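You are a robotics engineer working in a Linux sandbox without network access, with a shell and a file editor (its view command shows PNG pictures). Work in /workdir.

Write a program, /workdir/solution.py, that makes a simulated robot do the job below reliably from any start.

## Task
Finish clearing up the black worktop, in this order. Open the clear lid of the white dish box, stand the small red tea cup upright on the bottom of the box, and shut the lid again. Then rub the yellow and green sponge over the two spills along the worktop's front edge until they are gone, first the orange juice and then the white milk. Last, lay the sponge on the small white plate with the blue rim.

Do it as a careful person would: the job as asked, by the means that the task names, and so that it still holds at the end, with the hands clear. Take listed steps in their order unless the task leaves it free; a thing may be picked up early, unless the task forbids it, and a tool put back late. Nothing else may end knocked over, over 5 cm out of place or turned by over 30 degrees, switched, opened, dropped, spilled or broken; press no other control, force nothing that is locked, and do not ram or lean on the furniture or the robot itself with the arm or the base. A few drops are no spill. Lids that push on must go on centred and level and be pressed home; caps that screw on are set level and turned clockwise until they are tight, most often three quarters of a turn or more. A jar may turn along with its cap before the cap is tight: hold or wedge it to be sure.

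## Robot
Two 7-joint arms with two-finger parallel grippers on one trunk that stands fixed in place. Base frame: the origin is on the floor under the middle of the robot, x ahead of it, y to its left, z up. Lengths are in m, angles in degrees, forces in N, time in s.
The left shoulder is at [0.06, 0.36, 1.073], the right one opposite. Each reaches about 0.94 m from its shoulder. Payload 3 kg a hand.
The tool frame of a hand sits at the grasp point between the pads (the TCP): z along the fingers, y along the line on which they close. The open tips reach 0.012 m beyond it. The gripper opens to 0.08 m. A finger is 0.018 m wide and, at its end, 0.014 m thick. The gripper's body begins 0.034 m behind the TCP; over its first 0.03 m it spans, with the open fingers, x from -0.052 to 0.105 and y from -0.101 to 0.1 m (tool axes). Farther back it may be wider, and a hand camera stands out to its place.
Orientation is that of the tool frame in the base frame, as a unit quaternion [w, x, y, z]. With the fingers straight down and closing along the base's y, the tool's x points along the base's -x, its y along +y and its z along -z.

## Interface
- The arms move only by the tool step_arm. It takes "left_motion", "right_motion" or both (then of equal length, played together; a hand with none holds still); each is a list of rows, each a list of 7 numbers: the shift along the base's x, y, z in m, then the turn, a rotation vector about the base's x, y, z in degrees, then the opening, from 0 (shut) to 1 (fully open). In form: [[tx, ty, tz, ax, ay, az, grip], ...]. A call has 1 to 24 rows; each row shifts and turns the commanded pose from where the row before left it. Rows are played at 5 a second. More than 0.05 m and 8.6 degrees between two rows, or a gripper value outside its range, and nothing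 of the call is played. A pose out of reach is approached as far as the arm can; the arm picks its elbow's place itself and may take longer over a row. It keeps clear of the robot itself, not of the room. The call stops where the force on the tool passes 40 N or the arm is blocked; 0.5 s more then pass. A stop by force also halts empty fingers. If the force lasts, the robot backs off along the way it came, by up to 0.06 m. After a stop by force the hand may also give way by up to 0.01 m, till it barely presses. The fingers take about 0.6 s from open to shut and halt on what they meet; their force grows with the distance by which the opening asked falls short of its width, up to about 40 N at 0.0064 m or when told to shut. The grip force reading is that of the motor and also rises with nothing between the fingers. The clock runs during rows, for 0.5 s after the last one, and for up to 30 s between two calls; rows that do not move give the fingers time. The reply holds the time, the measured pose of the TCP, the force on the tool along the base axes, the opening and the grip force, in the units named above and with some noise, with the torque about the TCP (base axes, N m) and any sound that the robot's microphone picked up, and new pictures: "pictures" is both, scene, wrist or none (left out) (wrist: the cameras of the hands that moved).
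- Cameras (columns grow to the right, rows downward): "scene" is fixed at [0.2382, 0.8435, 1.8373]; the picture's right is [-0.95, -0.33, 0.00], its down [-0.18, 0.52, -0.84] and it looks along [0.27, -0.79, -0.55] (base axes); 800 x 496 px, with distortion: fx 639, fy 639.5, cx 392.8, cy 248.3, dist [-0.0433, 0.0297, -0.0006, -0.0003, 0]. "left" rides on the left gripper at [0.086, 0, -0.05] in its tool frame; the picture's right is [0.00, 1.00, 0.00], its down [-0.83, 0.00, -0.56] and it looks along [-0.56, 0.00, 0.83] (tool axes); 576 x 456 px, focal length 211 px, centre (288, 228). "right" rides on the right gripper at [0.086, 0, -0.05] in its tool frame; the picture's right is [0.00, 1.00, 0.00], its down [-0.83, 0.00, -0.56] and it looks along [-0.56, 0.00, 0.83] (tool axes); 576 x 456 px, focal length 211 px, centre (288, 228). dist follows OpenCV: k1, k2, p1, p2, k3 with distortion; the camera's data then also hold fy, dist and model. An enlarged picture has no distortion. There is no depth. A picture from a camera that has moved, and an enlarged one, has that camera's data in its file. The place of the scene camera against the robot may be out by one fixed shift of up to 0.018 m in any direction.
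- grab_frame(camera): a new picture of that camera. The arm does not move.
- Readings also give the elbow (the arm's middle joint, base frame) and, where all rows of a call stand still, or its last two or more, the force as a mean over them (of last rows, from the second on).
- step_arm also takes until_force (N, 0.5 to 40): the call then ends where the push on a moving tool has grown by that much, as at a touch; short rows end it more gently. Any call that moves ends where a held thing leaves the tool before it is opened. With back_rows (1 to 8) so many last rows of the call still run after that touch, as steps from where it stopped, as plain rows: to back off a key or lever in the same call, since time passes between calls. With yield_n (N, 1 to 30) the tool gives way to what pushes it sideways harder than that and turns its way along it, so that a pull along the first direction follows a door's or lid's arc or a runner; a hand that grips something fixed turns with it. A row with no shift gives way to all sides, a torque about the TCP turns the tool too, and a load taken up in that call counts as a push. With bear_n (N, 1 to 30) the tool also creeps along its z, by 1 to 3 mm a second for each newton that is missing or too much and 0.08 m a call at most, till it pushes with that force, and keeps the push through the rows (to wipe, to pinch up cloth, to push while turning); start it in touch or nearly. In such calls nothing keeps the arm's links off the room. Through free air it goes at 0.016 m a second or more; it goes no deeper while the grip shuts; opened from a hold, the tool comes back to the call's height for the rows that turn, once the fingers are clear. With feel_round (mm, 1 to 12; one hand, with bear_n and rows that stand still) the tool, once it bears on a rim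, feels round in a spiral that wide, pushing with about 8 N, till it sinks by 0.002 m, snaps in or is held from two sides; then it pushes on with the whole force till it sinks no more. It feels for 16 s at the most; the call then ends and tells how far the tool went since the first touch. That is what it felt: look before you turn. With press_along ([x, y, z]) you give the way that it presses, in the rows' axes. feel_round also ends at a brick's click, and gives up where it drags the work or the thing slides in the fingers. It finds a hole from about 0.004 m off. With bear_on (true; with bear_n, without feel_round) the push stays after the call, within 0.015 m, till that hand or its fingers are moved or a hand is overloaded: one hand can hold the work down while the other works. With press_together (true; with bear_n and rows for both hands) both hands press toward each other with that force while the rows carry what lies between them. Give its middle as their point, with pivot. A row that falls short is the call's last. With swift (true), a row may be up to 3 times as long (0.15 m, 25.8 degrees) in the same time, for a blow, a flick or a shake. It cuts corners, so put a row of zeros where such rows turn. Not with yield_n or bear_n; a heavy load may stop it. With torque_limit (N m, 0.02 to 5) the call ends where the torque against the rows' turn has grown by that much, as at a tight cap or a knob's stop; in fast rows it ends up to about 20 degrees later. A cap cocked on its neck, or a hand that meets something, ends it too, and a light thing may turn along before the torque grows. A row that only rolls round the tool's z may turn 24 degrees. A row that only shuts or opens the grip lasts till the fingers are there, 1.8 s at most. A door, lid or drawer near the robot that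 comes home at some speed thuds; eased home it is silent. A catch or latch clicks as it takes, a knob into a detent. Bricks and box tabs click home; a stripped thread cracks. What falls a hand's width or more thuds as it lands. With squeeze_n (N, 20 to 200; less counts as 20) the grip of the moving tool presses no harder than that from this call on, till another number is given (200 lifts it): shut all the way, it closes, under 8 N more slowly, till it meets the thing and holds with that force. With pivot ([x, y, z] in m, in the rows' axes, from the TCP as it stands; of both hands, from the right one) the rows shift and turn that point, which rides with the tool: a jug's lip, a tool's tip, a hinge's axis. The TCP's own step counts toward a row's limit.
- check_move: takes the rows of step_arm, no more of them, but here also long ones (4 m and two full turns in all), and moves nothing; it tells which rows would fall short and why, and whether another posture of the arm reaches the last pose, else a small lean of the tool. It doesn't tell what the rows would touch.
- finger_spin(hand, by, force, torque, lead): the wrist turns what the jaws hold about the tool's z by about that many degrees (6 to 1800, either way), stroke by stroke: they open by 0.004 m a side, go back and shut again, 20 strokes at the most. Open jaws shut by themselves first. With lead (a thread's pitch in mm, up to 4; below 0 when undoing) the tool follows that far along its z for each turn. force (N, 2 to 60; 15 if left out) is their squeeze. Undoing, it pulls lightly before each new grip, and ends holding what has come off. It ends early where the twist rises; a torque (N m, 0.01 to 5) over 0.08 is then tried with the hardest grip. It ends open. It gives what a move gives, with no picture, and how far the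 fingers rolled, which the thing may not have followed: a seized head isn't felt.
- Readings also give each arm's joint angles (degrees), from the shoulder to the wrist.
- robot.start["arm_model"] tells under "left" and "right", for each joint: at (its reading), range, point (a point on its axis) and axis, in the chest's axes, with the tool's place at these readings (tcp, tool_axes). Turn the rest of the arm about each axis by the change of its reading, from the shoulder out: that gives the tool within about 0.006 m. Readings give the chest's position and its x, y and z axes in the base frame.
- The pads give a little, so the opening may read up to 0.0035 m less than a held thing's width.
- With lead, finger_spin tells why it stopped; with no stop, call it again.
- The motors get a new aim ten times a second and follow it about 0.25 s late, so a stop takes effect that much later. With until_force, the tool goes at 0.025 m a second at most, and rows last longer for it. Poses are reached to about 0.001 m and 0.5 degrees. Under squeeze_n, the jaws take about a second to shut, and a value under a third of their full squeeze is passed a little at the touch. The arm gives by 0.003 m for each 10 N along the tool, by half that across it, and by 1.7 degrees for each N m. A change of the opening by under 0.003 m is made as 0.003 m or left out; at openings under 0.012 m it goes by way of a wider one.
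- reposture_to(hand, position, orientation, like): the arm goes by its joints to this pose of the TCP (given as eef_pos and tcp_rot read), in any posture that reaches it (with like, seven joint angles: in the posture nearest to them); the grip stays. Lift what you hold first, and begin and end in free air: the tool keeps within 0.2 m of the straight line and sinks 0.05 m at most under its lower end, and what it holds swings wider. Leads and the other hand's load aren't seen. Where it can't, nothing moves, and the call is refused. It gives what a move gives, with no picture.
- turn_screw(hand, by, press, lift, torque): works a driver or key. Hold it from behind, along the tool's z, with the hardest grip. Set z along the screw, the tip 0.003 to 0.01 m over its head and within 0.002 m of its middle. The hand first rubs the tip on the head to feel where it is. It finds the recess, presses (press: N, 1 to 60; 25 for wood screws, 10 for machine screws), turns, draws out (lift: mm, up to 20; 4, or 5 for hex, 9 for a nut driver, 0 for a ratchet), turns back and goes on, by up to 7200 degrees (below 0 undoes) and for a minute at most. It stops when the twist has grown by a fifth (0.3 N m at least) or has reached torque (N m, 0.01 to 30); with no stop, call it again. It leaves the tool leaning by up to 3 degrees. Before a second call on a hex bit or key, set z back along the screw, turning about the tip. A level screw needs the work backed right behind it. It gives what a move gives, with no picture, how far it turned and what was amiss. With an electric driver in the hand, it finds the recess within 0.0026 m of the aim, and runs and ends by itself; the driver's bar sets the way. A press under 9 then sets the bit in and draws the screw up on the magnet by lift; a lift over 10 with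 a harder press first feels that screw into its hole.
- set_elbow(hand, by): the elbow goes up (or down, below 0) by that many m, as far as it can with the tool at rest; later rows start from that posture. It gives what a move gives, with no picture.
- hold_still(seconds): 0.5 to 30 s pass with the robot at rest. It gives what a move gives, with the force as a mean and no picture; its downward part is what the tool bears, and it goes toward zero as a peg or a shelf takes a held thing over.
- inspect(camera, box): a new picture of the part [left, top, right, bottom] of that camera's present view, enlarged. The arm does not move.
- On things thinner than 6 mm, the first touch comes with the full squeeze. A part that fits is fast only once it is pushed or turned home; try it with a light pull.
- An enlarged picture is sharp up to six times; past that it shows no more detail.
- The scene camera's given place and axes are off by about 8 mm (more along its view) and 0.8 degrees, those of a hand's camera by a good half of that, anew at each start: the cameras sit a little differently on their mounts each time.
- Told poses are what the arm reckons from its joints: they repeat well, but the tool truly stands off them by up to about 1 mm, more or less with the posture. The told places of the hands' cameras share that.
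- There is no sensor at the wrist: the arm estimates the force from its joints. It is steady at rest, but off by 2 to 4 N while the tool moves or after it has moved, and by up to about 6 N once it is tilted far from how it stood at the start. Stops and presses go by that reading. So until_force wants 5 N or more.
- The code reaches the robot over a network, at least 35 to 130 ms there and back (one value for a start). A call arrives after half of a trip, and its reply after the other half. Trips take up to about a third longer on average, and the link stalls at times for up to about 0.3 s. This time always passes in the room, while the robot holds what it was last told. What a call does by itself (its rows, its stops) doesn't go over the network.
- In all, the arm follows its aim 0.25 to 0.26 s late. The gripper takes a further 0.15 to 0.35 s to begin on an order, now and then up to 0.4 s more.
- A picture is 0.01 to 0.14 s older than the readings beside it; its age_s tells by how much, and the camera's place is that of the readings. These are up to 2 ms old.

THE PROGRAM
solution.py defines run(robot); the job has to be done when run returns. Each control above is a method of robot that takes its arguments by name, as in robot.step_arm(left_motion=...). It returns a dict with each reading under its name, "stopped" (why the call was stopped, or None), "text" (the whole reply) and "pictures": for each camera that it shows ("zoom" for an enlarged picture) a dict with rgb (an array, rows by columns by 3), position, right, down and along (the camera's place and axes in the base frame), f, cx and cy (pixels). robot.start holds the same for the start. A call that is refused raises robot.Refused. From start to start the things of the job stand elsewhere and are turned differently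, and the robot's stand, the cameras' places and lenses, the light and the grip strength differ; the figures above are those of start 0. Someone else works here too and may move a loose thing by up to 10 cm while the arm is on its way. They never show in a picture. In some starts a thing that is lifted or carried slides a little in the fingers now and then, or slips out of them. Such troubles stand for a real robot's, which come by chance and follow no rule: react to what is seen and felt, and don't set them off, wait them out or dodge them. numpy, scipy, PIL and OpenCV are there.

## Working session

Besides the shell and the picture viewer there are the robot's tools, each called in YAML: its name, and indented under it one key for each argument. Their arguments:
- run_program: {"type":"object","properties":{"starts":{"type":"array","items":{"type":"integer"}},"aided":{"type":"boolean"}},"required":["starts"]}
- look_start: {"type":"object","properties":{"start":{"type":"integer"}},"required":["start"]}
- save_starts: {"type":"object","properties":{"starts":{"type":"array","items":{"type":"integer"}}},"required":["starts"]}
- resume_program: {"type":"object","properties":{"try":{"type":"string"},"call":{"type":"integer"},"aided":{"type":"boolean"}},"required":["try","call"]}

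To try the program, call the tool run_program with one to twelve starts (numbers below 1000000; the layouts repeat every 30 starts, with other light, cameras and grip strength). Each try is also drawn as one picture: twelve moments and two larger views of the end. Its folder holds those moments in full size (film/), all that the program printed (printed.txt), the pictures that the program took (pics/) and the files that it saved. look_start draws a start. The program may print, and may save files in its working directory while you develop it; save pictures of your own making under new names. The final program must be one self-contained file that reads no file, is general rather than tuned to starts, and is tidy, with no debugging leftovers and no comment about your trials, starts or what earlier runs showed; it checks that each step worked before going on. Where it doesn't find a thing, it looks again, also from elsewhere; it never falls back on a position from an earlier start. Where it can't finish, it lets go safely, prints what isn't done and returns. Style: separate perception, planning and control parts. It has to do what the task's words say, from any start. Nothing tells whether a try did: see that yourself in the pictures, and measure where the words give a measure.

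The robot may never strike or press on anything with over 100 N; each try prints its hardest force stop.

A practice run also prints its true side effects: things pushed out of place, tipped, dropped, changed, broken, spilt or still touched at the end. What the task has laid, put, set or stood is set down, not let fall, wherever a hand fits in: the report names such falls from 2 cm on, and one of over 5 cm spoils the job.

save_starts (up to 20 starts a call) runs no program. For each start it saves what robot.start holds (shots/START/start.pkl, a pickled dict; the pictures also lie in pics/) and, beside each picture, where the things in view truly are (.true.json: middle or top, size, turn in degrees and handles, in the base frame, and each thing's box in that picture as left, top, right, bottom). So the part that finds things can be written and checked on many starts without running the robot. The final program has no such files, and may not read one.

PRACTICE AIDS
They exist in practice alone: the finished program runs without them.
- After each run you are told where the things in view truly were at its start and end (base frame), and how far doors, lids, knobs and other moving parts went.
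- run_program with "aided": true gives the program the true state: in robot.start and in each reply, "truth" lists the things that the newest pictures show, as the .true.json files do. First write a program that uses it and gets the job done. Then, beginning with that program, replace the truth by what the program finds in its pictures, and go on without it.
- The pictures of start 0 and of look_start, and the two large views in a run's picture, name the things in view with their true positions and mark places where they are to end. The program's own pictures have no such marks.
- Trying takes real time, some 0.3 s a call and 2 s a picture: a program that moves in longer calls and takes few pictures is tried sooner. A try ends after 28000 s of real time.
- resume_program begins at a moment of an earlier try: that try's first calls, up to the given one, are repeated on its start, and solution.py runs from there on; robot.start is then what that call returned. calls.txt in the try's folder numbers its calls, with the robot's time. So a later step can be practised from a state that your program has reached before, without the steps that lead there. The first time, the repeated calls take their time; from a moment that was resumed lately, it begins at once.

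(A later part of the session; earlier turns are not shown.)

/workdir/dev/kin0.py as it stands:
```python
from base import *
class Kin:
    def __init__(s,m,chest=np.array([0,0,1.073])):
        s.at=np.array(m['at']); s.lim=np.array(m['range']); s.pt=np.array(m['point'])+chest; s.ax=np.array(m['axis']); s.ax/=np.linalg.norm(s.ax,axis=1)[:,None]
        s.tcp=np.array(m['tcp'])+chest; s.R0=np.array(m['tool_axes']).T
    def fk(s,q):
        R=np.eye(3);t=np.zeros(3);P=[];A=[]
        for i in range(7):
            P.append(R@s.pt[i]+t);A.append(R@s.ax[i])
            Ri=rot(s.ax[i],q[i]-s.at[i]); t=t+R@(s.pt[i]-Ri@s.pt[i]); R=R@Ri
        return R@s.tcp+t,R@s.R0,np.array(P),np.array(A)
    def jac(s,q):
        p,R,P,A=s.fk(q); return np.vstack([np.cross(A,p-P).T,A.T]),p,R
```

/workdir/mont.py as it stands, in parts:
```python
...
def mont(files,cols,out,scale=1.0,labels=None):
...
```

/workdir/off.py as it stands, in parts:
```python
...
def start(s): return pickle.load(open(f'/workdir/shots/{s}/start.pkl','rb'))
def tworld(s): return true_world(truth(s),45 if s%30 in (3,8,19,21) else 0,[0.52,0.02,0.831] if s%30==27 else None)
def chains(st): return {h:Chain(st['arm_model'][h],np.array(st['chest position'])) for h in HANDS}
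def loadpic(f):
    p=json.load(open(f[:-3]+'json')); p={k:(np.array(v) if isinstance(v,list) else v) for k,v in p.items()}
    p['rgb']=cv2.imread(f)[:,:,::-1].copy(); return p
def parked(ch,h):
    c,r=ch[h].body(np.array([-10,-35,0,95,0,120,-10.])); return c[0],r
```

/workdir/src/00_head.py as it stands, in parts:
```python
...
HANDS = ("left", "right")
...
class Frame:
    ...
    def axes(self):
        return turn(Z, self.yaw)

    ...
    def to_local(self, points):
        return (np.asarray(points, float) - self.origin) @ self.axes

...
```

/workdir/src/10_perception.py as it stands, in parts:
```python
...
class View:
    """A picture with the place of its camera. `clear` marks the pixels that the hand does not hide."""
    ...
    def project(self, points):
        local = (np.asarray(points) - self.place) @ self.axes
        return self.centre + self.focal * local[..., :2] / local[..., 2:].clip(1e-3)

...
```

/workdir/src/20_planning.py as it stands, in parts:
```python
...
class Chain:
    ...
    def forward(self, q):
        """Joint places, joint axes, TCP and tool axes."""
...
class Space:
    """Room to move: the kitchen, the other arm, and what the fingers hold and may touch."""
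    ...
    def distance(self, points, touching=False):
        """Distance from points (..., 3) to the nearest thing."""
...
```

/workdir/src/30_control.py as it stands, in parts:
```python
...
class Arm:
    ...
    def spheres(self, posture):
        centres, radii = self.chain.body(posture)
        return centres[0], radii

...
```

```bash
cd /workdir && cat src/30_control.py src/40_job.py dev/collect.py
```

```text
# ======================================================================================
# Control
# ======================================================================================

MAX_ROWS = 24


class Arm:
    """One arm: its readings, its camera, and the moves that it makes."""

    def __init__(self, robot, name, readings):
        self.robot, self.name, self.readings = robot, name, readings
        self.chain = Chain(robot.start["arm_model"][name], np.array(robot.start["chest position"]))
        self.camera = Camera(robot.start["pictures"][name], self.width)
        self.grip = self.width / MAX_OPENING
        self.aim = self.pose
        self.holds, self.grip_pitch = None, 0.0
        self.rng = np.random.default_rng(0)

    def _read(self, key):
        return np.array(self.readings[f"{self.name}_{key}"], float)

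    @property
    def pose(self):
        return self._read("eef_pos"), Rotation.from_quat(np.roll(self._read("tcp_rot"), -1)).as_matrix()

    @property
    def joints(self):
        return self._read("joint angles")

    @property
    def force(self):
        return self._read("force")

    @property
    def width(self):
        return min(float(self._read("gripper_width")), MAX_OPENING)

    @property
    def squeeze(self):
        return float(self._read("gripper_force"))

    @property
    def load(self):
        return {"cup": cup_load, "sponge": sponge_load}[self.holds](self.grip_pitch) if self.holds else NO_LOAD

    def spheres(self, posture):
        centres, radii = self.chain.body(posture)
        return centres[0], radii

    def view(self):
        return self.camera.view(self.robot.grab_frame(camera=self.name)["pictures"][self.name], self.width)

    def wait(self, seconds):
        self._note(self.robot.hold_still(seconds=seconds))

    def _note(self, reply):
        self.readings.update(reply)
        if reply["stopped"]:
            self.aim = self.pose
        return reply["stopped"]

    def _play(self, rows, **options):
        for first in range(0, len(rows), MAX_ROWS):
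            motion = {f"{self.name}_motion": rows[first:first + MAX_ROWS]}
            stopped = self._note(self.robot.step_arm(**motion, **options))
            if stopped:
                return stopped
        return None

    def move(self, poses, step=0.035, **options):
        """Go through tool poses on straight lines. Gives the reason why it stopped early, or None."""
        rows = []
        for place, axes in poses:
            shift, twist = place - self.aim[0], turn_between(self.aim[1], axes)
            count = int(np.ceil(max(np.linalg.norm(shift) / step, np.linalg.norm(twist) / min(8.0, 400 * step))))
            if count:
                rows += [[*map(float, shift / count), *map(float, twist / count), self.grip]] * count
            self.aim = place, axes
        return self._play(rows, **options)

    def go(self, poses, step=0.035):
        """A move that has to arrive."""
        stopped = self.move(poses, step)
        if stopped or np.linalg.norm(self.pose[0] - poses[-1][0]) > 0.008:
            self.aim = self.pose
            raise Failure(f"the {self.name} hand did not arrive: {stopped or 'it fell short'}")

    def touch_down(self, pose, spare=0.015):
        """Lower the hand to a pose, or a little past it, until it bears on something. Gives the height gained on it."""
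        self.go([raised(pose, spare)], 0.02)
        self.move([raised(pose, -spare)], 0.004, until_force=5)
        return self.pose[0][2] - pose[0][2]

    def set_fingers(self, width, **options):
        self.grip = float(np.clip(width / MAX_OPENING, 0, 1))
        self._play([[0.0] * 6 + [self.grip]] * 2, **options)

    def take_posture(self, goal, space):
        """Go by the joints to a posture, round whatever is in the way."""
        for _ in range(3):
            route = joint_route(self.chain, space, self.joints, goal, self.rng)
            if route is None:
                continue
            try:
                for via in route:
                    start = self.joints
                    count = int(np.ceil(np.abs(via - start).max() / 50 + 1e-6))
                    for t in np.arange(1, count + 1) / count:
                        self._reposture(start + (via - start) * t)
                return
            except self.robot.Refused:
                continue
        raise Failure(f"the {self.name} arm found no free way")

    def _reposture(self, posture):
        place, axes = self.chain.pose(posture)
        stopped = self._note(self.robot.reposture_to(
            hand=self.name, position=place.tolist(), like=posture.tolist(),
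            orientation=np.roll(Rotation.from_matrix(axes).as_quat(), 1).tolist()))
        self.aim = place, axes
        if stopped:
            self.aim = self.pose
            raise Failure(f"the {self.name} arm was stopped: {stopped}")


# ======================================================================================
# The job
# ======================================================================================

class Job:
    def __init__(self, robot):
        readings = dict(robot.start)
        self.robot = robot
        self.arms = [Arm(robot, name, readings) for name in HANDS]
        self.world = World()
        self.main = self.spare = None

    # ---- moving about

    def space(self, arm, opening=None, touch=(), **changes):
        """The room that an arm has while the other one is parked."""
        return Space(replace(self.world, **changes), self.other(arm).spheres(PARKED),
                     arm.width if opening is None else opening, touch, arm.load)

    def other(self, arm):
        return self.arms[self.arms[0] is arm]

    def plan(self, arm, options, spaces, what, least=0.0):
        best = best_options(arm.chain, options, spaces, arm.joints, least=least)
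        if not best:
            raise Failure(f"the {arm.name} arm has no way to {what}")
        return best[0]

    def begin(self, arm, options, spaces, what, least=0.0):
        """Choose among ways to do a step and bring the hand to where it begins."""
        self.park(self.other(arm))
        free = self.space(arm)
        if arm.holds:
            options = sorted(options, key=lambda o: o.cost)
            routed = [replace(o, poses=route + o.poses, cost=o.cost + 0.1 * i) for o in options[:60]
                      for i, route in enumerate(carry_routes(arm.aim, o.poses[0], self.world.room))]
            best = best_options(arm.chain, routed, [free] * 3 + spaces, arm.joints, reposture=False, least=least)
            other = best_options(arm.chain, options, spaces, arm.joints, least=least)
            if best and (not other or best[0].cost < other[0].cost + 3):
                arm.go(best[0].poses[:4])
                return replace(best[0], poses=best[0].poses[3:])
        option = self.plan(arm, options, spaces, what, least)
        arm.take_posture(option.posture, free)
        arm.go(option.poses[:1])
        return option

    def park(self, arm):
        if np.abs(arm.joints - PARKED).max() > 5:
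            other = self.other(arm)
            arm.take_posture(PARKED, Space(self.world, other.spheres(other.joints), arm.width, load=arm.load))

    def look(self, arm, target, distance, avoid=()):
        space = self.space(arm)
        options = look_options(target, self.world.room.yaw, distance, space, 26.0 if arm.holds else 8.0, avoid)
        self.begin(arm, options, [space], "look", 0.005)
        return arm.view()

    # ---- the steps

    def survey(self):
        arm = self.main
        arm.set_fingers(MAX_OPENING)
        self.begin(arm, survey_options(self.world.box, self.world.room.yaw), [self.space(arm)], "see the box", 0.005)
        self.see("survey", arm.view())

    def swing_lid(self, end):
        arm, world = self.main, self.world
        start = world.lid
        arm.set_fingers(0.0)
        angles = [start] + [angle for angle, _, _ in lid_stages(start, end)] + [end]
        spaces = [self.space(arm, touch=("lid", "rim"), lid=angle) for angle in angles]
        option = self.begin(arm, lid_options(world.box, start, end), spaces, "swing the lid", -0.003)
        self.see("tab", arm.view())
        poses = lid_poses(world.box, start, end, option.note)
        arm.go(poses[:2], 0.02)
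        arm.go(poses[2:-3], 0.012)
        arm.go(poses[-3:-2], 0.005)
        print("lid force", arm.force)
        world.lid = end
        arm.go(poses[-2:], 0.02)
        self.see("tab after", arm.view())

    def move_cup(self):
        arm, world = self.main, self.world
        self.see("in box", self.look(arm, world.box.to_base([-0.02, 0, BOX_FLOOR]), 0.36))
        spaces = [self.space(arm, touch=("cup",))] * 3 + [self.space(arm, 0.055, cup=None)] * 2
        option = self.begin(arm, cup_pick_options(world.cup, world.room.yaw), spaces, "take the cup")
        self.see("over cup", arm.view())
        yaw, pitch = option.note
        poses = pick_poses((at_height(world.cup.origin, TOP + CUP_GRIP), option.poses[2][1]))
        arm.go(poses[:3], 0.02)
        self.see("at cup", arm.view())
        arm.set_fingers(0.0, squeeze_n=20)
        print("cup width", arm.width)
        self.see("cup gripped", arm.view())
        arm.holds, arm.grip_pitch, world.cup = "cup", pitch, None
        arm.go(poses[3:], 0.02)
        self.see("cup held", arm.view())
        spaces = [self.space(arm, MAX_OPENING, ("worktop",))] * 2
        option = self.begin(arm, cup_place_options(world.box, world.bowl, pitch), spaces, "put the cup down")
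        self.see("cup over box", arm.view())
        print("touch", arm.touch_down(option.poses[1]))
        self.see("cup down", arm.view())
        arm.set_fingers(MAX_OPENING)
        arm.holds = None
        arm.go([option.poses[0]], 0.025)
        self.see("cup placed", arm.view())

    def grasp_ways(self, sponges):
        return sponge_pick_options(sponges[0]), [self.space(self.main, MAX_OPENING, ("sponge", "worktop"))] * 5

    def slide_sponge(self):
        world = self.world
        bare = self.space(self.main, MAX_OPENING, ("worktop",), sponge=None)
        wet = np.concatenate([np.zeros((0, 3)), *world.spills.values()])
        goals = handy_goals(self.main.chain, world.sponge, slide_goals(world.sponge, world.room, bare, wet), bare,
                            self.main.joints)
        choices = []
        for arm in self.arms:
            options = [replace(o, cost=o.cost + cost) for goal, cost in goals
                       for o in slide_options(world.sponge, goal, bearing(world.sponge.origin - arm.chain.shoulder))]
            spaces = ([self.space(arm, DRAG_OPENING, ("sponge", "worktop"))] * 3
                      + [self.space(arm, DRAG_OPENING, ("worktop",), sponge=None)] * 3)
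            choices += [(o.cost + 1.0 * (arm is self.spare), arm, o)
                        for o in best_options(arm.chain, options, spaces, arm.joints, count=1)]
        if not choices:
            raise Failure("no hand can bring the sponge within reach")
        _, arm, option = min(choices, key=lambda choice: choice[0])
        print("slide", arm.name, option.note, option.cost, option.clearance)
        self.park(self.other(arm))
        arm.set_fingers(DRAG_OPENING)
        arm.take_posture(option.posture, self.space(arm))
        self.see("over sponge to slide", arm.view())
        arm.go(option.poses[:2], 0.02)
        arm.go(option.poses[2:3], 0.006)
        print("press", arm.force)
        arm.go(option.poses[3:5], 0.015)
        arm.go(option.poses[5:], 0.02)
        world.sponge = option.note
        self.see("slid", arm.view())
        if arm is self.spare:
            self.park(arm)

    def take_sponge(self):
        arm, world = self.main, self.world
        arm.set_fingers(MAX_OPENING)
        self.see("sponge", self.look(arm, at_height(world.sponge.origin, TOP + 0.03), 0.28))
        options, spaces = self.grasp_ways([world.sponge])
        while not best_options(arm.chain, options, spaces, arm.joints, least=0.004):
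            self.slide_sponge()
            arm.set_fingers(MAX_OPENING)
            options, spaces = self.grasp_ways([world.sponge])
        option = self.begin(arm, options, spaces, "take the sponge")
        self.see("over sponge", arm.view())
        arm.go(option.poses[:3], 0.02)
        arm.set_fingers(SPONGE_SQUEEZED)
        print("sponge grip", arm.width, arm.squeeze)
        arm.holds, arm.grip_pitch, world.sponge = "sponge", option.note[1], None
        arm.go(option.poses[3:], 0.02)
        self.see("sponge held", arm.view())

    def wipe(self, name):
        arm, world = self.main, self.world
        space = self.space(arm, touch=("worktop",))
        options = wipe_options(world.spills[name], world.room, space, arm.grip_pitch)
        option = self.begin(arm, options, [space] * 16, f"wipe the {name}")
        print("wipe", option.note, option.cost, option.clearance)
        height = arm.touch_down(option.poses[1])
        print("touch", height)
        arm.aim = option.poses[1][0] + height * Z, option.poses[1][1]
        print(arm.move([raised(pose, height) for pose in option.poses[2:-1]], 0.02, bear_n=6), arm.force)
        arm.aim = arm.pose
        arm.go(option.poses[-1:], 0.02)
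        view = self.look(arm, world.spills[name].mean(0), 0.2)
        self.see("wiped " + name, view)
        arm.wait(15)
        self.see("dried " + name, arm.view())

    def lay_sponge(self):
        arm, world = self.main, self.world
        self.see("plate", self.look(arm, at_height(world.plate.origin, PLATE_TOP), 0.22))
        spaces = [self.space(arm, 0.075, ("plate", "worktop"))] * 3
        option = self.begin(arm, sponge_place_options(world.plate, world.room.yaw, arm.grip_pitch), spaces, "lay the sponge")
        self.see("over plate", arm.view())
        arm.go(option.poses[1:2], 0.02)
        print("touch", arm.touch_down(option.poses[2]))
        arm.set_fingers(0.075)
        arm.holds = None
        arm.go(option.poses[1::-1], 0.02)
        self.see("laid", arm.view())
        arm.set_fingers(MAX_OPENING)

    def run(self):
        self.first_look()
        juice = self.world.spills["orange juice"].mean(0)
        self.main, self.spare = sorted(self.arms, key=lambda arm: np.linalg.norm(arm.chain.shoulder - juice))
        self.park(self.spare)
        self.survey()
        self.swing_lid(LID_OPEN)
        self.survey()
        self.move_cup()
        self.survey()
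        self.swing_lid(0.0)
        self.survey()
        self.take_sponge()
        self.wipe("orange juice")
        self.wipe("white milk")
        self.lay_sponge()
        self.survey()
import pickle, time as _time, traceback
np.set_printoptions(precision=4,suppress=True,linewidth=200)
class Spy:
    """passes calls on and keeps the newest truth"""
    def __init__(s,robot):
        s._r=robot; s.start=robot.start; s.Refused=robot.Refused; s.th={t['name']:t for t in robot.start.get('truth',[])}; s.seen=[]
    def __getattr__(s,n):
        def call(**k):
            r=getattr(s._r,n)(**k)
            if r.get('stopped') and 'as much as was asked' not in r['stopped']: print('   STOP',n,r['stopped'])
            if 'truth' in r and r.get('pictures'):
                s.th.update({t['name']:t for t in r['truth']}); s.seen=[t['name'] for t in r['truth']]
            if r.get('pictures'): s.pic=r['pictures']
            if 'time' in r: s.time=r['time']
            return r
        return call
class Collect(Job):
    log=[]
    def first_look(s):
        th=s.robot.th
        yaw=45 if th['dish box lid']['axis'][0]<-0.5 else 0
        s.world=w=true_world(th,yaw)
        K=lambda x,y: w.room.to_base([x-0.485,y+0.565,TOP])
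        disc=[(x,y) for x in np.arange(-0.05,0.051,0.005) for y in np.arange(-0.05,0.051,0.005) if x*x+y*y<0.052**2]
        w.spills={'orange juice':np.array([K(0.55+x,-0.40+y) for x,y in disc]),'white milk':np.array([K(0.55+x,-0.18+y) for x,y in disc])}
    def see(s,tag,view):
        r=s.robot; (name,pic),=r.pic.items(); arm=s.arms[HANDS.index(name)]
        old=replace(s.world); update_world(s.world,r.th)
        for a in s.arms:
            if a.holds: setattr(s.world,a.holds,None)
        for n in ('box','cup','sponge','plate'):
            a,b=getattr(old,n),getattr(s.world,n)
            if a and b and a.distance(b)>0.003: print('   MOVED',n,round(a.distance(b),3),a,b)
        print(r.time,tag,'lid',s.world.lid,'aim error',(view.tcp-arm.aim[0])*1000,'cpu',round(_time.process_time()))
        if 'cup' in tag: print('      ',r.th['tea cup'])
        s.log.append(dict(tag=tag,hand=name,pic=pic,width=arm.width,holds=arm.holds,pitch=arm.grip_pitch,truth=dict(r.th),seen=r.seen,room=(s.world.room.x,s.world.room.y,s.world.room.yaw)))
def run(robot):
    job=Collect(Spy(robot))
    try: job.run()
    except Failure as e: print('FAILED',e); traceback.print_exc()
    finally: pickle.dump(dict(start={k:v for k,v in robot.start.items()},log=job.log),open('views.pkl','wb'))
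```

```bash
cd /workdir && sed -n 255,285p src/20_planning.py && cat dev/truthworld.py fake.py off.py mont.py last.sh && ls runs | tail -20 && tail -25 runs/018_start17/printed.txt
```

```text
        shift = places[:, leg + 1] - places[:, leg]
        twist = Rotation.from_matrix(axes[:, leg + 1] @ axes[:, leg].transpose(0, 2, 1)).as_rotvec()
        steps = int(np.ceil(max(np.linalg.norm(shift, axis=1).max() / 0.03,
                                np.linalg.norm(twist, axis=1).max() / 0.2, 0.5)))
        for t in np.arange(1, steps + 1) / steps:
            if not len(q):
                return []
            place, tool = places[:, leg] + shift * t, Rotation.from_rotvec(twist * t).as_matrix() @ axes[:, leg]
            after, error = chain.approach(q, place[which], tool[which], 2)
            strain = np.maximum(strain, np.maximum(chain.strain(after), (np.abs(after - q).max(1) - 15) / 15))
            ok = (error < 0.003) & (strain < 1)
            if ok.any():
                left, index = np.unique(which[ok], return_inverse=True)
                room[ok] = np.min([room[ok], space.hand_room(place[left], tool[left])[index],
                                   space.arm_room(chain, after[ok])], 0)
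            ok &= room >= least
            q, which, first, room, strain = after[ok], which[ok], first[ok], room[ok], strain[ok]
    cost = (np.array([o.cost for o in options])[which] + tightness(room) + 2 * strain ** 2
            + np.abs(first - now).sum(1) / 400 + (np.abs(first[:, [0, 2, 4]]).max(1) / 130) ** 2 / 2)
    return [replace(options[which[i]], posture=first[i], final=q[i], clearance=float(room[i]), cost=float(cost[i]))
            for i in np.argsort(cost)[:count]]


def joint_route(chain, space, start, goal, rng):
    """Postures that lead from one posture to another on straight lines in joint space, or None."""
    ends = space.clearance(chain, np.array([start, goal]))

    def room(a, b):
        """How far each of the lines a -> b stays above the room it needs; less is needed near the two ends."""
        a, b = np.broadcast_arrays(np.atleast_2d(a), np.atleast_2d(b))
        t = np.linspace(0, 1, int(np.abs(b - a).max() / 4) + 2)[:, None, None]
def true_world(th, stand_yaw, plate_nominal=None):
    p=np.array(plate_nominal if plate_nominal is not None else th['plate']['centre'])
    o=p+turn(Z,stand_yaw)@np.array([0.485-0.57,-0.565+0.03,0])
    w=World(room=Frame(o[0],o[1],stand_yaw))
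    update_world(w,th); return w
def update_world(w,th):
    if 'dish box lid' in th:
        l=th['dish box lid']; yaw=bearing(l['axis'])-90
        if abs(wrap(yaw-45))<1: yaw=45
        c=np.array(l['pivot'])-turn(Z,yaw)@HINGE
        w.box=Frame(c[0],c[1],yaw); w.lid=l['now']
        b=w.box.to_base([-0.03,-0.113,0]); w.bowl=Frame(b[0],b[1])
    if 'tea cup' in th: w.cup=Frame(*th['tea cup']['centre'][:2])
    if 'plate' in th: w.plate=Frame(*th['plate']['centre'][:2])
    if 'sponge' in th:
        c=np.array(th['sponge']['corners']); e=max([c[1]-c[0],c[2]-c[1]],key=lambda v:np.linalg.norm(v[:2]))
        w.sponge=Frame(*th['sponge']['centre'][:2],bearing(e))
from off import *
import sys,io,contextlib
class Fake:
    class Refused(Exception): pass
    def __init__(s,n):
        s.start=start(n); s.ch=chains(s.start); s.q={h:np.array(s.start[h+'_joint angles'],float) for h in HANDS}; s.w={h:0.08 for h in HANDS}; s.t=0
        s.cmd={h:s.ch[h].pose(s.q[h]) for h in HANDS}; s.start.update(s.reply()); s.worst=0
    def reply(s):
        r={'stopped':None,'time':s.t}
        for h in HANDS:
            p,R=s.ch[h].pose(s.q[h])
            r.update({h+'_eef_pos':p,h+'_tcp_rot':np.roll(Rotation.from_matrix(R).as_quat(),1),h+'_joint angles':s.q[h].copy(),h+'_force':np.zeros(3),h+'_gripper_width':s.w[h],h+'_gripper_force':8})
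        return r
    def step_arm(s,until_force=None,**k):
        for h in HANDS:
            rows=k.get(h+'_motion',[])
            if until_force: rows=rows[:len(rows)//2]
            for r in rows:
                p,R=s.cmd[h]; s.cmd[h]=p+r[:3],Rotation.from_rotvec(np.radians(r[3:6])).as_matrix()@R; s.w[h]=r[6]*0.08; s.t+=0.2
                if k.get('squeeze_n'): s.w[h]=0.052
                elif getattr(s,'cup',0) and r[6]==0: s.w[h]=0.052
                s.q[h]=s.ch[h].approach(s.q[h][None],s.cmd[h][0],s.cmd[h][1][None],3)[0][0]
        if k.get('squeeze_n'): s.cup=1
        if rows and rows[-1][6]>0.9: s.cup=0
        s.t+=0.5; r=s.reply()
        if until_force: r['stopped']='the force on the tool changed by as much as was asked'
        return r
    def reposture_to(s,hand,position,orientation,like):
        s.t+=1+np.abs(s.q[hand]-like).max()/40; s.q[hand]=np.array(like); s.cmd[hand]=s.ch[hand].pose(s.q[hand]); return s.reply()
    def grab_frame(s,camera): return {'pictures':s.start['pictures']}
    def hold_still(s,seconds): s.t+=seconds; return s.reply()
class Dry(Job):
    def first_look(s):
        s.world=w=tworld(s.n)
        K=lambda x,y: w.room.to_base([x-0.485,y+0.565,TOP])
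        disc=[(x,y) for x in np.arange(-0.05,0.051,0.005) for y in np.arange(-0.05,0.051,0.005) if x*x+y*y<0.052**2]
        w.spills={'orange juice':np.array([K(0.55+x,-0.40+y) for x,y in disc]),'white milk':np.array([K(0.55+x,-0.18+y) for x,y in disc])}
    def see(s,tag,view): s.tag=tag; s.robot.cup=getattr(s.robot,'cup',0) and tag!='cup down'
if __name__=='__main__':
    for n in map(int,sys.argv[1:]):
        j=Dry(Fake(n)); j.n=n; t=time.time(); buf=io.StringIO()
        try:
            with contextlib.redirect_stdout(buf): j.run()
            res='ok'
        except Failure as e: res=f'FAIL after {j.tag}: {e}'
        print(n,res,'sim',round(j.robot.t),'cpu',round(time.time()-t),[l[:150] for l in buf.getvalue().replace('np.float64','').split('\n') if l.startswith(('slide','wipe'))],flush=True)
"""offline helpers: load the solution's parts and a start"""
import glob,pickle,json,time
for _f in sorted(glob.glob('/workdir/src/*.py')): exec(compile(open(_f).read(),_f,'exec'))
exec(open('/workdir/dev/truthworld.py').read())
from mont import mont
np.set_printoptions(precision=3,suppress=True,linewidth=200)
def truth(s):
    th={}
    for c in ['scene','right','left']:
        for t in json.load(open(f'/workdir/shots/{s}/pics/000_{c}.true.json'))['things']: th.setdefault(t['name'],t)
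    return th
def start(s): return pickle.load(open(f'/workdir/shots/{s}/start.pkl','rb'))
def tworld(s): return true_world(truth(s),45 if s%30 in (3,8,19,21) else 0,[0.52,0.02,0.831] if s%30==27 else None)
def chains(st): return {h:Chain(st['arm_model'][h],np.array(st['chest position'])) for h in HANDS}
def loadpic(f):
    p=json.load(open(f[:-3]+'json')); p={k:(np.array(v) if isinstance(v,list) else v) for k,v in p.items()}
    p['rgb']=cv2.imread(f)[:,:,::-1].copy(); return p
def parked(ch,h):
    c,r=ch[h].body(np.array([-10,-35,0,95,0,120,-10.])); return c[0],r
import cv2,sys,numpy as np
def mont(files,cols,out,scale=1.0,labels=None):
    ims=[cv2.imread(f) if isinstance(f,str) else f for f in files]
    h=max(i.shape[0] for i in ims); w=max(i.shape[1] for i in ims)
    rows=(len(ims)+cols-1)//cols
    M=np.zeros((rows*h,cols*w,3),np.uint8)
    for k,i in enumerate(ims):
        i=i.copy()
        if labels: cv2.putText(i,str(labels[k]),(5,22),0,0.7,(0,255,255),2)
        M[k//cols*h:k//cols*h+i.shape[0],k%cols*w:k%cols*w+i.shape[1]]=i
    if scale!=1: M=cv2.resize(M,None,fx=scale,fy=scale,interpolation=cv2.INTER_AREA if scale<1 else cv2.INTER_CUBIC)
    cv2.imwrite(out,M)
#!/bin/bash
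cd /workdir; R=$(ls -d runs/*|tail -1); python3 -c "
from mont import *
import glob
f=sorted(glob.glob('$R/pics/*${1:-zoom}*.png')); print(f)
mont(f,${2:-3},'v/a.png',${3:-1},[x.split('/')[-1][:3] for x in f])
"
003_start0
004_start0
005_start0
006_start0
007_start0
008_start7
009_start20
010_start20
011_start12
012_start10
013_start10
014_start10
015_start10
016_start10
017_start12
018_start12
018_start13
018_start17
018_start3
130.4 slid lid -0.0 aim error [-1.2751  0.664   0.0457] cpu 9
slide left Frame(x=np.float64(0.7289999999999999), y=np.float64(-0.034999999999999906), yaw=np.float64(-63.23249108070377)) 2.402788581377843 0.019292657256126406
149.1 over sponge to slide lid -0.0 aim error [ 0.6432 -0.0185  0.9155] cpu 10
press [ 0.4 -1.7  5.5]
155.9 slid lid -0.0 aim error [0.533  0.7995 1.1288] cpu 10
170.8 over sponge lid -0.0 aim error [-0.7802  0.401  -0.1946] cpu 11
sponge grip 0.0387 7.4
177.3 sponge held lid -0.0 aim error [-1.4276  0.8429  0.1054] cpu 11
wipe (0, np.float64(0.0)) 1.3334996386235638 0.01482902105152607
touch -0.0018000000000000238
   STOP step_arm stopped in row 11 (right hand): the force on the tool passed its limit at 40 N (the readings are from after the stop); the commanded pose is now the measured one
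stopped in row 11 (right hand): the force on the tool passed its limit at 40 N (the readings are from after the stop); the commanded pose is now the measured one [-0.3  1.9  3.5]
196.6 wiped orange juice lid -0.0 aim error [-1.7926  0.4963 -0.8518] cpu 12
212.3 dried orange juice lid -0.0 aim error [-1.4926  0.9587 -0.9518] cpu 12
wipe (0, np.float64(0.0)) 2.638181284650418 0.001469645626171601
touch -0.0031999999999999806
   STOP step_arm stopped in row 8 (right hand): the force on the tool passed its limit at 40 N (the readings are from after the stop); the commanded pose is now the measured one
stopped in row 8 (right hand): the force on the tool passed its limit at 40 N (the readings are from after the stop); the commanded pose is now the measured one [0.6 1.1 2. ]
224.8 wiped white milk lid -0.0 aim error [-1.4375  0.6675 -1.5999] cpu 14
240.4 dried white milk lid -0.0 aim error [-1.1912  0.5682 -1.4895] cpu 14
243.9 plate lid -0.0 aim error [-0.6368  0.8069 -0.8175] cpu 15
245.4 over plate lid -0.0 aim error [-0.8182  0.7244 -0.6352] cpu 15
touch -0.005900000000000016
252.7 laid lid -0.0 aim error [-1.8044 -0.2985 -0.8055] cpu 15
258.0 survey lid -0.0 aim error [-1.2514 -0.0784 -0.0126] cpu 15
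```

View /workdir/runs/018_start17/film.png

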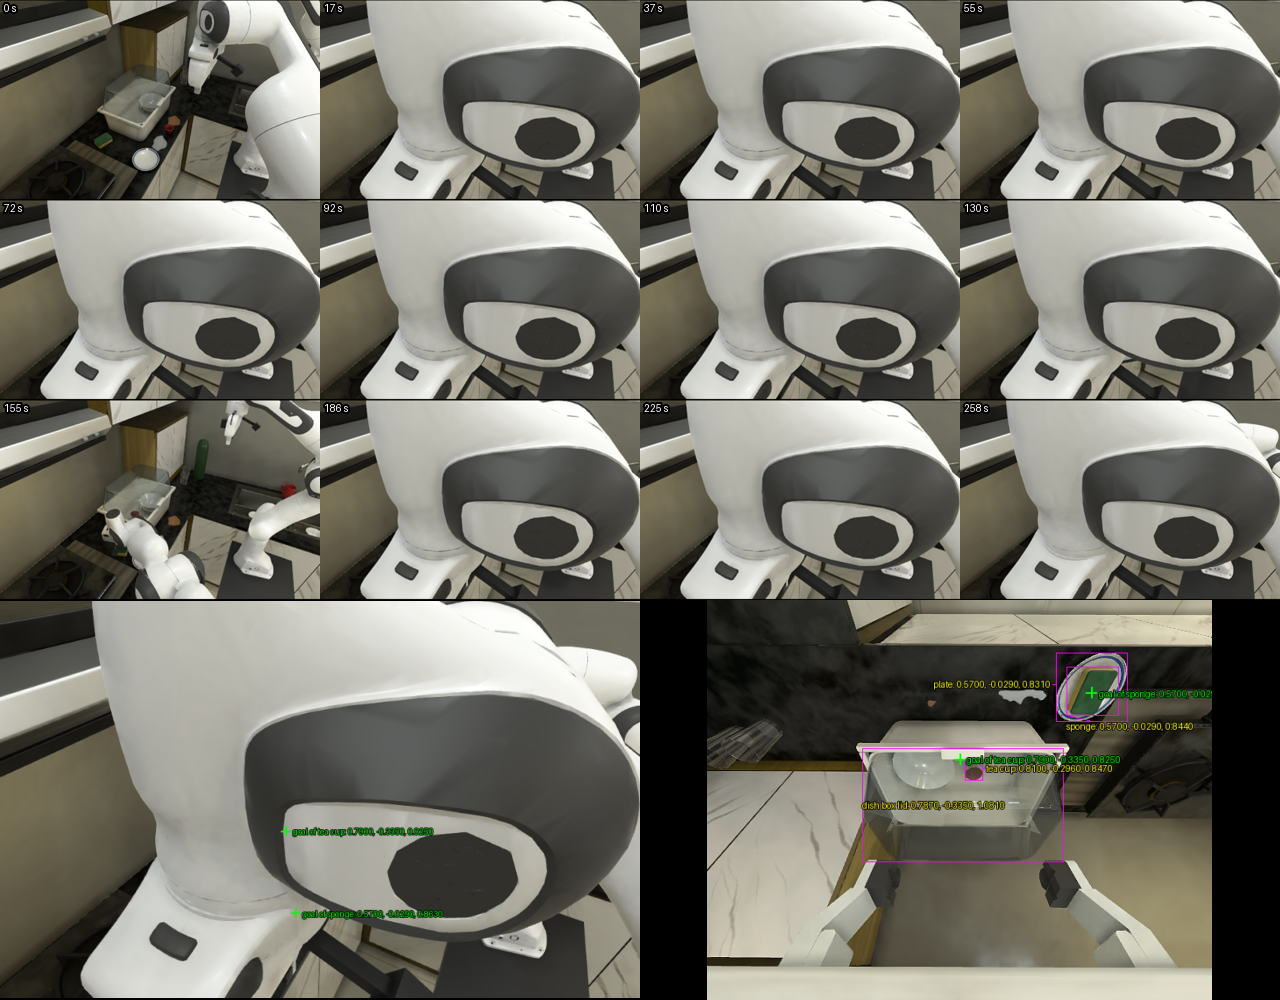

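```bash
cd /workdir && tail -12 runs/018_start3/printed.txt | cut -c1-220; tail -4 runs/018_start3/calls.txt | cut -c1-300; ls runs/018_start3/film runs/018_start3/pics | head -60; tail -8 runs/018_start13/printed.txt | cut -c1-260
```

```text
  File "solution.py", line 1246, in run
    try: job.run()
         ~~~~~~~^^
  File "solution.py", line 1186, in run
    self.take_sponge()
    ~~~~~~~~~~~~~~~~^^
  File "solution.py", line 1136, in take_sponge
    arm.go(option.poses[:3], 0.02)
    ~~~~~~^^^^^^^^^^^^^^^^^^^^^^^^
  File "solution.py", line 942, in go
    raise Failure(f"the {self.name} hand did not arrive: {stopped or 'it fell short'}")
<run_path>.Failure: the left hand did not arrive: stopped in row 5 (left hand): the arm was blocked; the commanded pose is now the measured one
78 118.8 s reposture_to
79 119.6 s step_arm
80 119.7 s grab_frame
81 121.5 s step_arm
runs/018_start3/film:
00_0s.png
01_11s.png
02_25s.png
03_31s.png
04_43s.png
05_56s.png
06_68s.png
07_81s.png
08_93s.png
09_98s.png
10_110s.png
11_122s.png

runs/018_start3/pics:
000_left.json
000_left.png
000_right.json
000_right.png
000_scene.json
000_scene.png
008_left.json
008_left.png
015_left.json
015_left.png
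023_left.json
023_left.png
029_left.json
029_left.png
033_left.json
033_left.png
038_left.json
038_left.png
041_left.json
041_left.png
043_left.json
043_left.png
045_left.json
045_left.png
050_left.json
050_left.png
054_left.json
054_left.png
058_left.json
058_left.png
062_left.json
062_left.png
071_left.json
071_left.png
079_left.json
079_left.png
085_left.json
085_left.png
091_left.json
091_left.png
099_left.json
099_left.png
None [-1.5  4.1  4.1]
195.9 wiped white milk lid -0.0 aim error [-1.6165 -3.0254 -2.1033] cpu 11
211.7 dried white milk lid -0.0 aim error [-1.5118 -2.7157 -2.29  ] cpu 11
215.2 plate lid -0.0 aim error [-1.1524 -1.8301 -2.5826] cpu 12
216.9 over plate lid -0.0 aim error [-1.3182 -2.1472 -2.5262] cpu 12
touch -0.005800000000000027
224.1 laid lid -0.0 aim error [-1.0103 -0.7808  0.1045] cpu 12
230.7 survey lid -0.0 aim error [-1.5751 -0.4763 -0.0012] cpu 12
```

View /workdir/runs/018_start3/film.png

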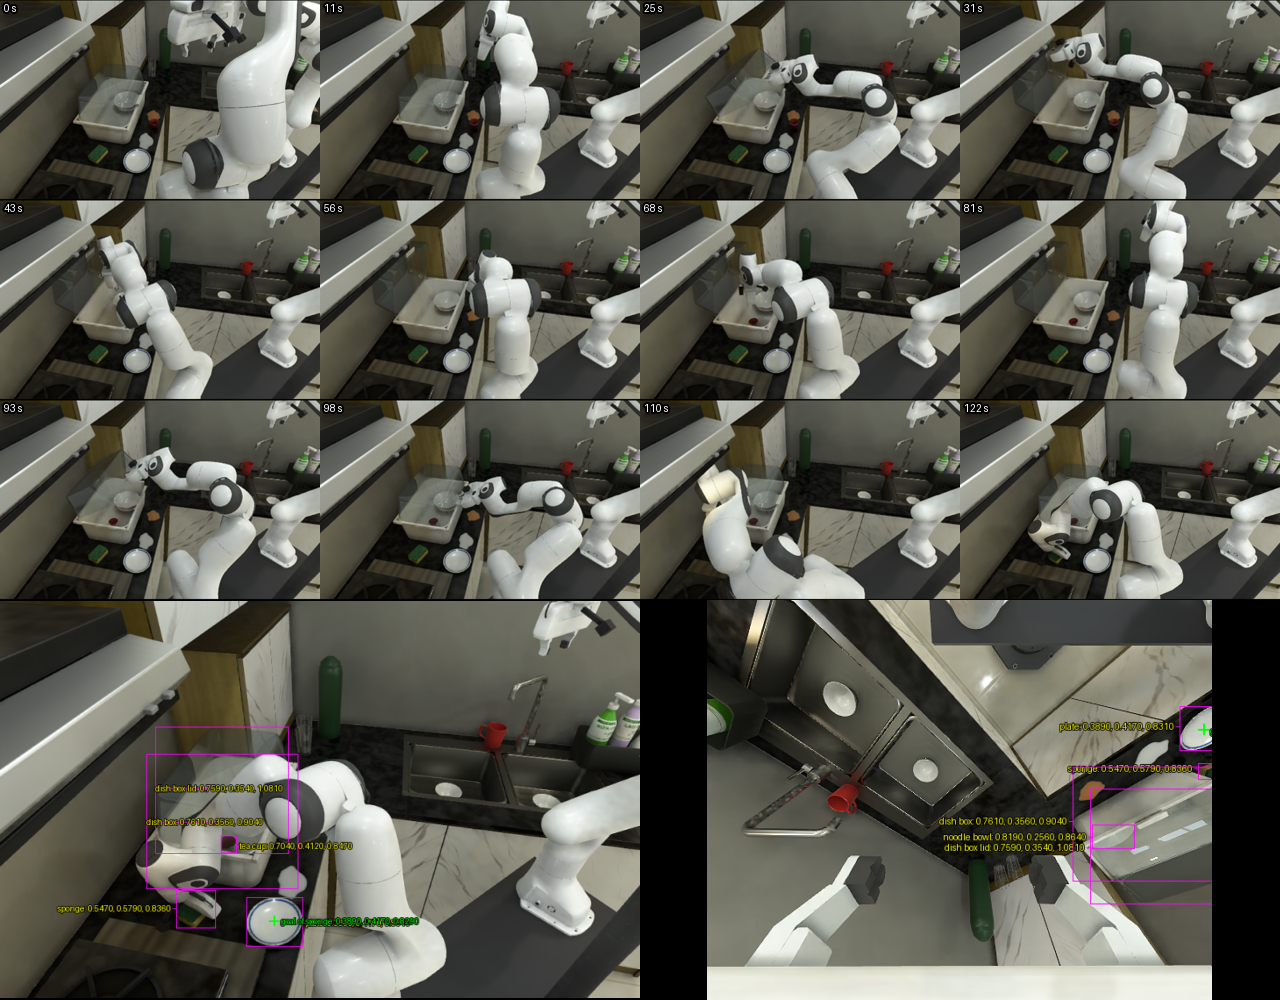

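```bash
cd /workdir && cat > solution.py <<'E'
def run(robot):
    for k in ('left_joint angles','left_eef_pos','left_force','left_elbow','right_joint angles'): print(k,robot.start[k])
    robot.inspect(camera='scene',box=[150,150,450,420])
E
grep -n "STOP" runs/018_start13/printed.txt | cut -c1-300; grep -n "" runs/018_start13/calls.txt | sed -n '100,135p' | tr '\n' ';'
```

```text
38:   STOP step_arm stopped in row 2 (right hand): the arm was blocked (arm near the robot's body); the commanded pose is now the measured one
100:100 160.3 s grab_frame;101:101 176.0 s hold_still;102:102 176.1 s grab_frame;103:103 179.0 s step_arm;104:104 180.2 s step_arm;105:105 182.2 s step_arm;106:106 187.7 s step_arm;107:107 192.1 s step_arm;108:108 193.5 s step_arm;109:109 195.9 s step_arm;110:110 196.0 s grab_frame;111:111 211.7 s hold_still;112:112 211.8 s grab_frame;113:113 215.2 s step_arm;114:114 215.3 s grab_frame;115:115 216.9 s step_arm;116:116 217.0 s grab_frame;117:117 218.3 s step_arm;118:118 219.1 s step_arm;119:119 221.1 s step_arm;120:120 222.5 s step_arm;121:121 224.1 s step_arm;122:122 224.2 s grab_frame;123:123 225.5 s step_arm;124:124 226.5 s step_arm;125:125 228.2 s reposture_to;126:126 229.9 s reposture_to;127:127 230.7 s step_arm;128:128 230.8 s grab_frame;
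```

resume_program:
  try: "018_start3"
  call: 81

```text
start 3: the program ran to its end; ended at 122 s after 1 calls; force stops 0; side effects: dish box lid is still touched; picture: runs/019_start3/film.png
truly, at the start (base frame, m): dish box lid middle [0.758, 0.355, 1.081], turned to -0.0 degrees (shut 0.0, open 80.0); tea cup middle [0.561, 0.197, 0.842], turned -138.0 degrees; dish box top [0.76, 0.357, 0.825], turned -45.0 degrees; sponge middle [0.547, 0.579, 0.836]; plate middle [0.389, 0.417, 0.831], turned -45.0 degrees; cooker hood fan switch middle [0.288, 0.564, 1.559], slid to -0.0 (shut 0.0, open 0.014); cooker hood light switch middle [0.26, 0.592, 1.559], slid to -0.0 (shut 0.0, open 0.014)
truly, at the end (base frame, m): dish box lid middle [0.759, 0.354, 1.081], turned to -0.0 degrees (shut 0.0, open 80.0); tea cup middle [0.704, 0.412, 0.847], turned -81.0 degrees; dish box top [0.761, 0.356, 0.825], turned -45.0 degrees; sponge middle [0.547, 0.579, 0.836]; plate middle [0.389, 0.417, 0.831], turned -45.0 degrees; dish box middle [0.761, 0.356, 0.904], turned -45.0 degrees; gas hob right knob middle [0.198, 0.672, 0.88], turned to 0.0 degrees (shut 0.0, open 160.0); noodle bowl middle [0.819, 0.256, 0.864], turned -45.0 degrees
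truly, parts that move: dish box lid turns from 0 (shut) to 80 (open) degrees: -0 at the start, -0 to 76.4 on the way, -0 at the end; cooker hood fan switch slides from 0 (shut) to 14 (open) mm: -0 at the start, -0 to -0 on the way, -0 at the end; cooker hood light switch slides from 0 (shut) to 14 (open) mm: -0 at the start, -0 to -0 on the way, -0 at the end; dish cupboard door turns from 0 (shut) to 88 (open) degrees: 0 at the start, 0 to 0 on the way, 0 at the end; bowl cupboard door turns from 0 (shut) to 92 (open) degrees: 0 at the start, 0 to 0 on the way, 0 at the end; gas hob right knob turns from 0 (shut) to 160 (open) degrees: 0 at the start, 0 to 0 on the way, 0 at the end
left_joint angles [12.6, 24.7, -39.1, 127.5, 46.7, 42.3, -125.0]
left_eef_pos [0.5463, 0.5801, 0.8524]
left_force [-0.9, 1.0, -1.4]
left_elbow [0.2572, 0.3691, 1.3332]
right_joint angles [-9.3, -35.0, -0.2, 95.0, -0.5, 120.0, -9.8]
```

```bash
cd /workdir && cat > t7.py <<'E'
from off import *
st=start(3); w=tworld(3); ch=chains(st); q=np.array([[12.6, 24.7, -39.1, 127.5, 46.7, 42.3, -125.0]])
sp=Space(w,parked(ch,'right'))
c,r=ch['left'].spheres(q)
print(np.c_[w.box.to_local(c[0]),r,sp.distance(c)[0]-r])
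j,h,t,R=ch['left'].forward(q); print(w.box.to_local(j[0])); print(h[0]@w.box.axes)
E
python3 t7.py; ls runs/019_start3/pics
```

```text
[[-0.062  0.332  1.065  0.057  0.072]
 [-0.073  0.37   1.057  0.057  0.1  ]
 [-0.082  0.398  1.051  0.057  0.077]
 [-0.02   0.344  1.059  0.05   0.086]
 [-0.123  0.416  1.096  0.034  0.127]
 [-0.145  0.411  1.129  0.032  0.162]
 [-0.166  0.401  1.164  0.032  0.173]
 [-0.18   0.373  1.202  0.05   0.143]
 [-0.191  0.33   1.244  0.06   0.123]
 [-0.22   0.33   1.284  0.06   0.16 ]
 [-0.249  0.329  1.325  0.06   0.172]
 [-0.368  0.31   1.318  0.06   0.233]
 [-0.347  0.364  1.333  0.06   0.196]
 [-0.326  0.418  1.349  0.06   0.169]
 [-0.436  0.408  1.303  0.063  0.272]
 [-0.45   0.43   1.245  0.063  0.324]
 [-0.465  0.452  1.188  0.063  0.298]]
[[-0.493  0.497  1.073]
 [-0.493  0.497  1.073]
 [-0.422  0.386  1.36 ]
 [-0.347  0.364  1.333]
 [-0.062  0.332  1.065]
 [-0.062  0.332  1.065]
 [ 0.014  0.331  0.949]]
[[ 0.     0.    -1.   ]
 [ 0.844  0.536  0.   ]
 [-0.224  0.353 -0.908]
 [ 0.348  0.9    0.264]
 [-0.586 -0.011  0.81 ]
 [-0.294  0.935 -0.2  ]
 [ 0.075  0.231  0.97 ]]
102_zoom.json
102_zoom.png
```

View /workdir/runs/019_start3/pics/102_zoom.png

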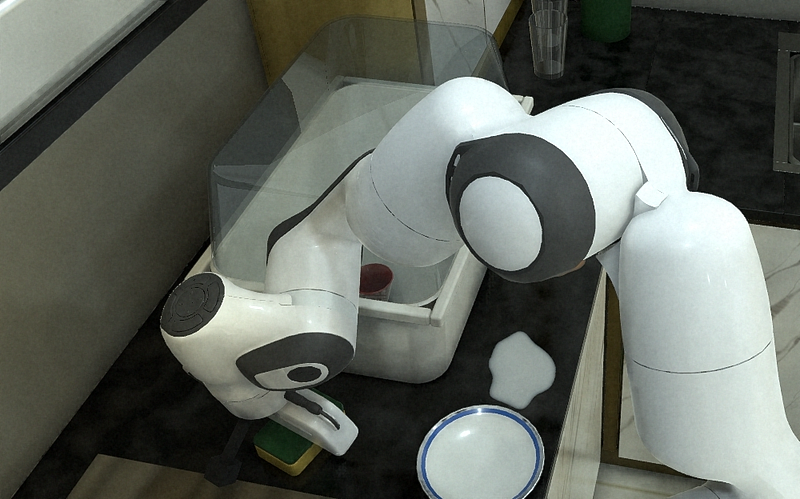

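```bash
cd /workdir && cat dev/fit.py | head -30; python3 -c "
from off import *
st=start(3)
for h in HANDS: print(h, np.array(st['arm_model'][h]['axis']), st['arm_model'][h]['at'], st['arm_model'][h]['range'])
"; cat runs/019_start3/pics/102_zoom.json
```

```text
from kin0 import *
log,am=pickle.load(open('elbow.pkl','rb'))
K={h:Kin(am[h]) for h in am}
np.set_printoptions(precision=1,suppress=True,linewidth=200)
prev=None
for h,tag,t,p,qt,q,el in log:
    q=np.array(q); k=K[h]; pp,R,P,A=k.fk(q)
    if tag=='step':
        qq=prev.copy(); p0,R0,_,_=k.fk(qq); rv=Rot.from_matrix(R@R0.T).as_rotvec()
        for i in range(1,21):
            for it in range(2):
                J,pc,Rc=k.jac(qq); e=np.r_[p0+(pp-p0)*i/20-pc,Rot.from_matrix(Rot.from_rotvec(rv*i/20).as_matrix()@R0@Rc.T).as_rotvec()]
                qq+=np.degrees(np.linalg.pinv(J)@e)
        n=np.linalg.svd(k.jac(q)[0])[2][-1]; n*=np.sign(n[0])
        print(h[0],'%.1f'%t,'fkerr %.1f'%(1000*np.linalg.norm(pp-p)),q,'null dev %.1f'%((q-qq)@n),(n*10).round(0))
    prev=q
left [[ 0.     0.    -1.   ]
 [ 0.258  0.966  0.   ]
 [ 0.557 -0.149 -0.817]
 [ 0.32   0.946  0.046]
 [-0.575  0.233 -0.785]
 [ 0.376  0.927 -0.001]
 [ 0.     0.001  1.   ]] [14.94, -35.24, 4.59, 73.38, 4.32, 141.69, 22.09] [[-164.0, 164.0], [-99.0, 99.0], [-164.0, 164.0], [6.0, 174.0], [-164.0, 164.0], [-33.0, 179.0], [-209.0, 119.0]]
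right [[ 0.     0.     1.   ]
 [-0.699  0.715  0.   ]
 [-0.1   -0.098  0.99 ]
 [-0.781  0.624 -0.017]
 [ 0.578  0.734  0.358]
 [-0.786  0.618  0.001]
 [-0.     0.001 -1.   ]] [44.32, -8.03, 7.15, 77.0, 1.11, 110.95, 51.79] [[-164.0, 164.0], [-99.0, 99.0], [-164.0, 164.0], [6.0, 174.0], [-164.0, 164.0], [-33.0, 179.0], [-209.0, 119.0]]
{"position": [-0.1688, 0.6522, 1.7618], "right": [-0.5459, -0.8379, 0.0], "down": [-0.5322, 0.3468, -0.7723], "along": [0.6471, -0.4216, -0.6352], "f": 887.8, "cx": 572.1, "cy": 181.2, "age_s": 0.077}
```

```bash
cd /workdir && cat > t7.py <<'E'
from off import *
def draw(pic,ch,q,im,col,flip):
    v=View(pic,np.array(pic['position']),np.array([pic['right'],pic['down'],pic['along']]).T)
    c,r=ch.spheres(np.array([q])); j,h,t,R=ch.forward(np.array([q]))
    c=c[0]
    if flip:
        s=h[0,5]; d=(c[:11]-j[0,4])@s; c[:11]-=2*d[:,None]*s
    for p,rr in zip(c,r):
        px=v.project(p); cv2.circle(im,tuple(int(x) for x in px),int(rr*v.focal/((p-v.place)@v.axes[:,2])),col,1)
st=start(3); ch=chains(st); pic=loadpic('runs/019_start3/pics/102_zoom.png'); im=pic['rgb'][:,:,::-1].copy()
draw(pic,ch['left'],[12.6, 24.7, -39.1, 127.5, 46.7, 42.3, -125.0],im,(0,0,255),True)
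ims=[im]
for n in (0,12,13):
    st=start(n); ch=chains(st); pic=st['pictures']['scene']; im=pic['rgb'][:,:,::-1].copy()
    draw(pic,ch['left'],st['left_joint angles'],im,(0,0,255),True); draw(pic,ch['right'],st['right_joint angles'],im,(0,200,0),False); ims.append(im)
mont(ims,2,'v/a.png')
E
python3 t7.py
```

```text
(no output)
```

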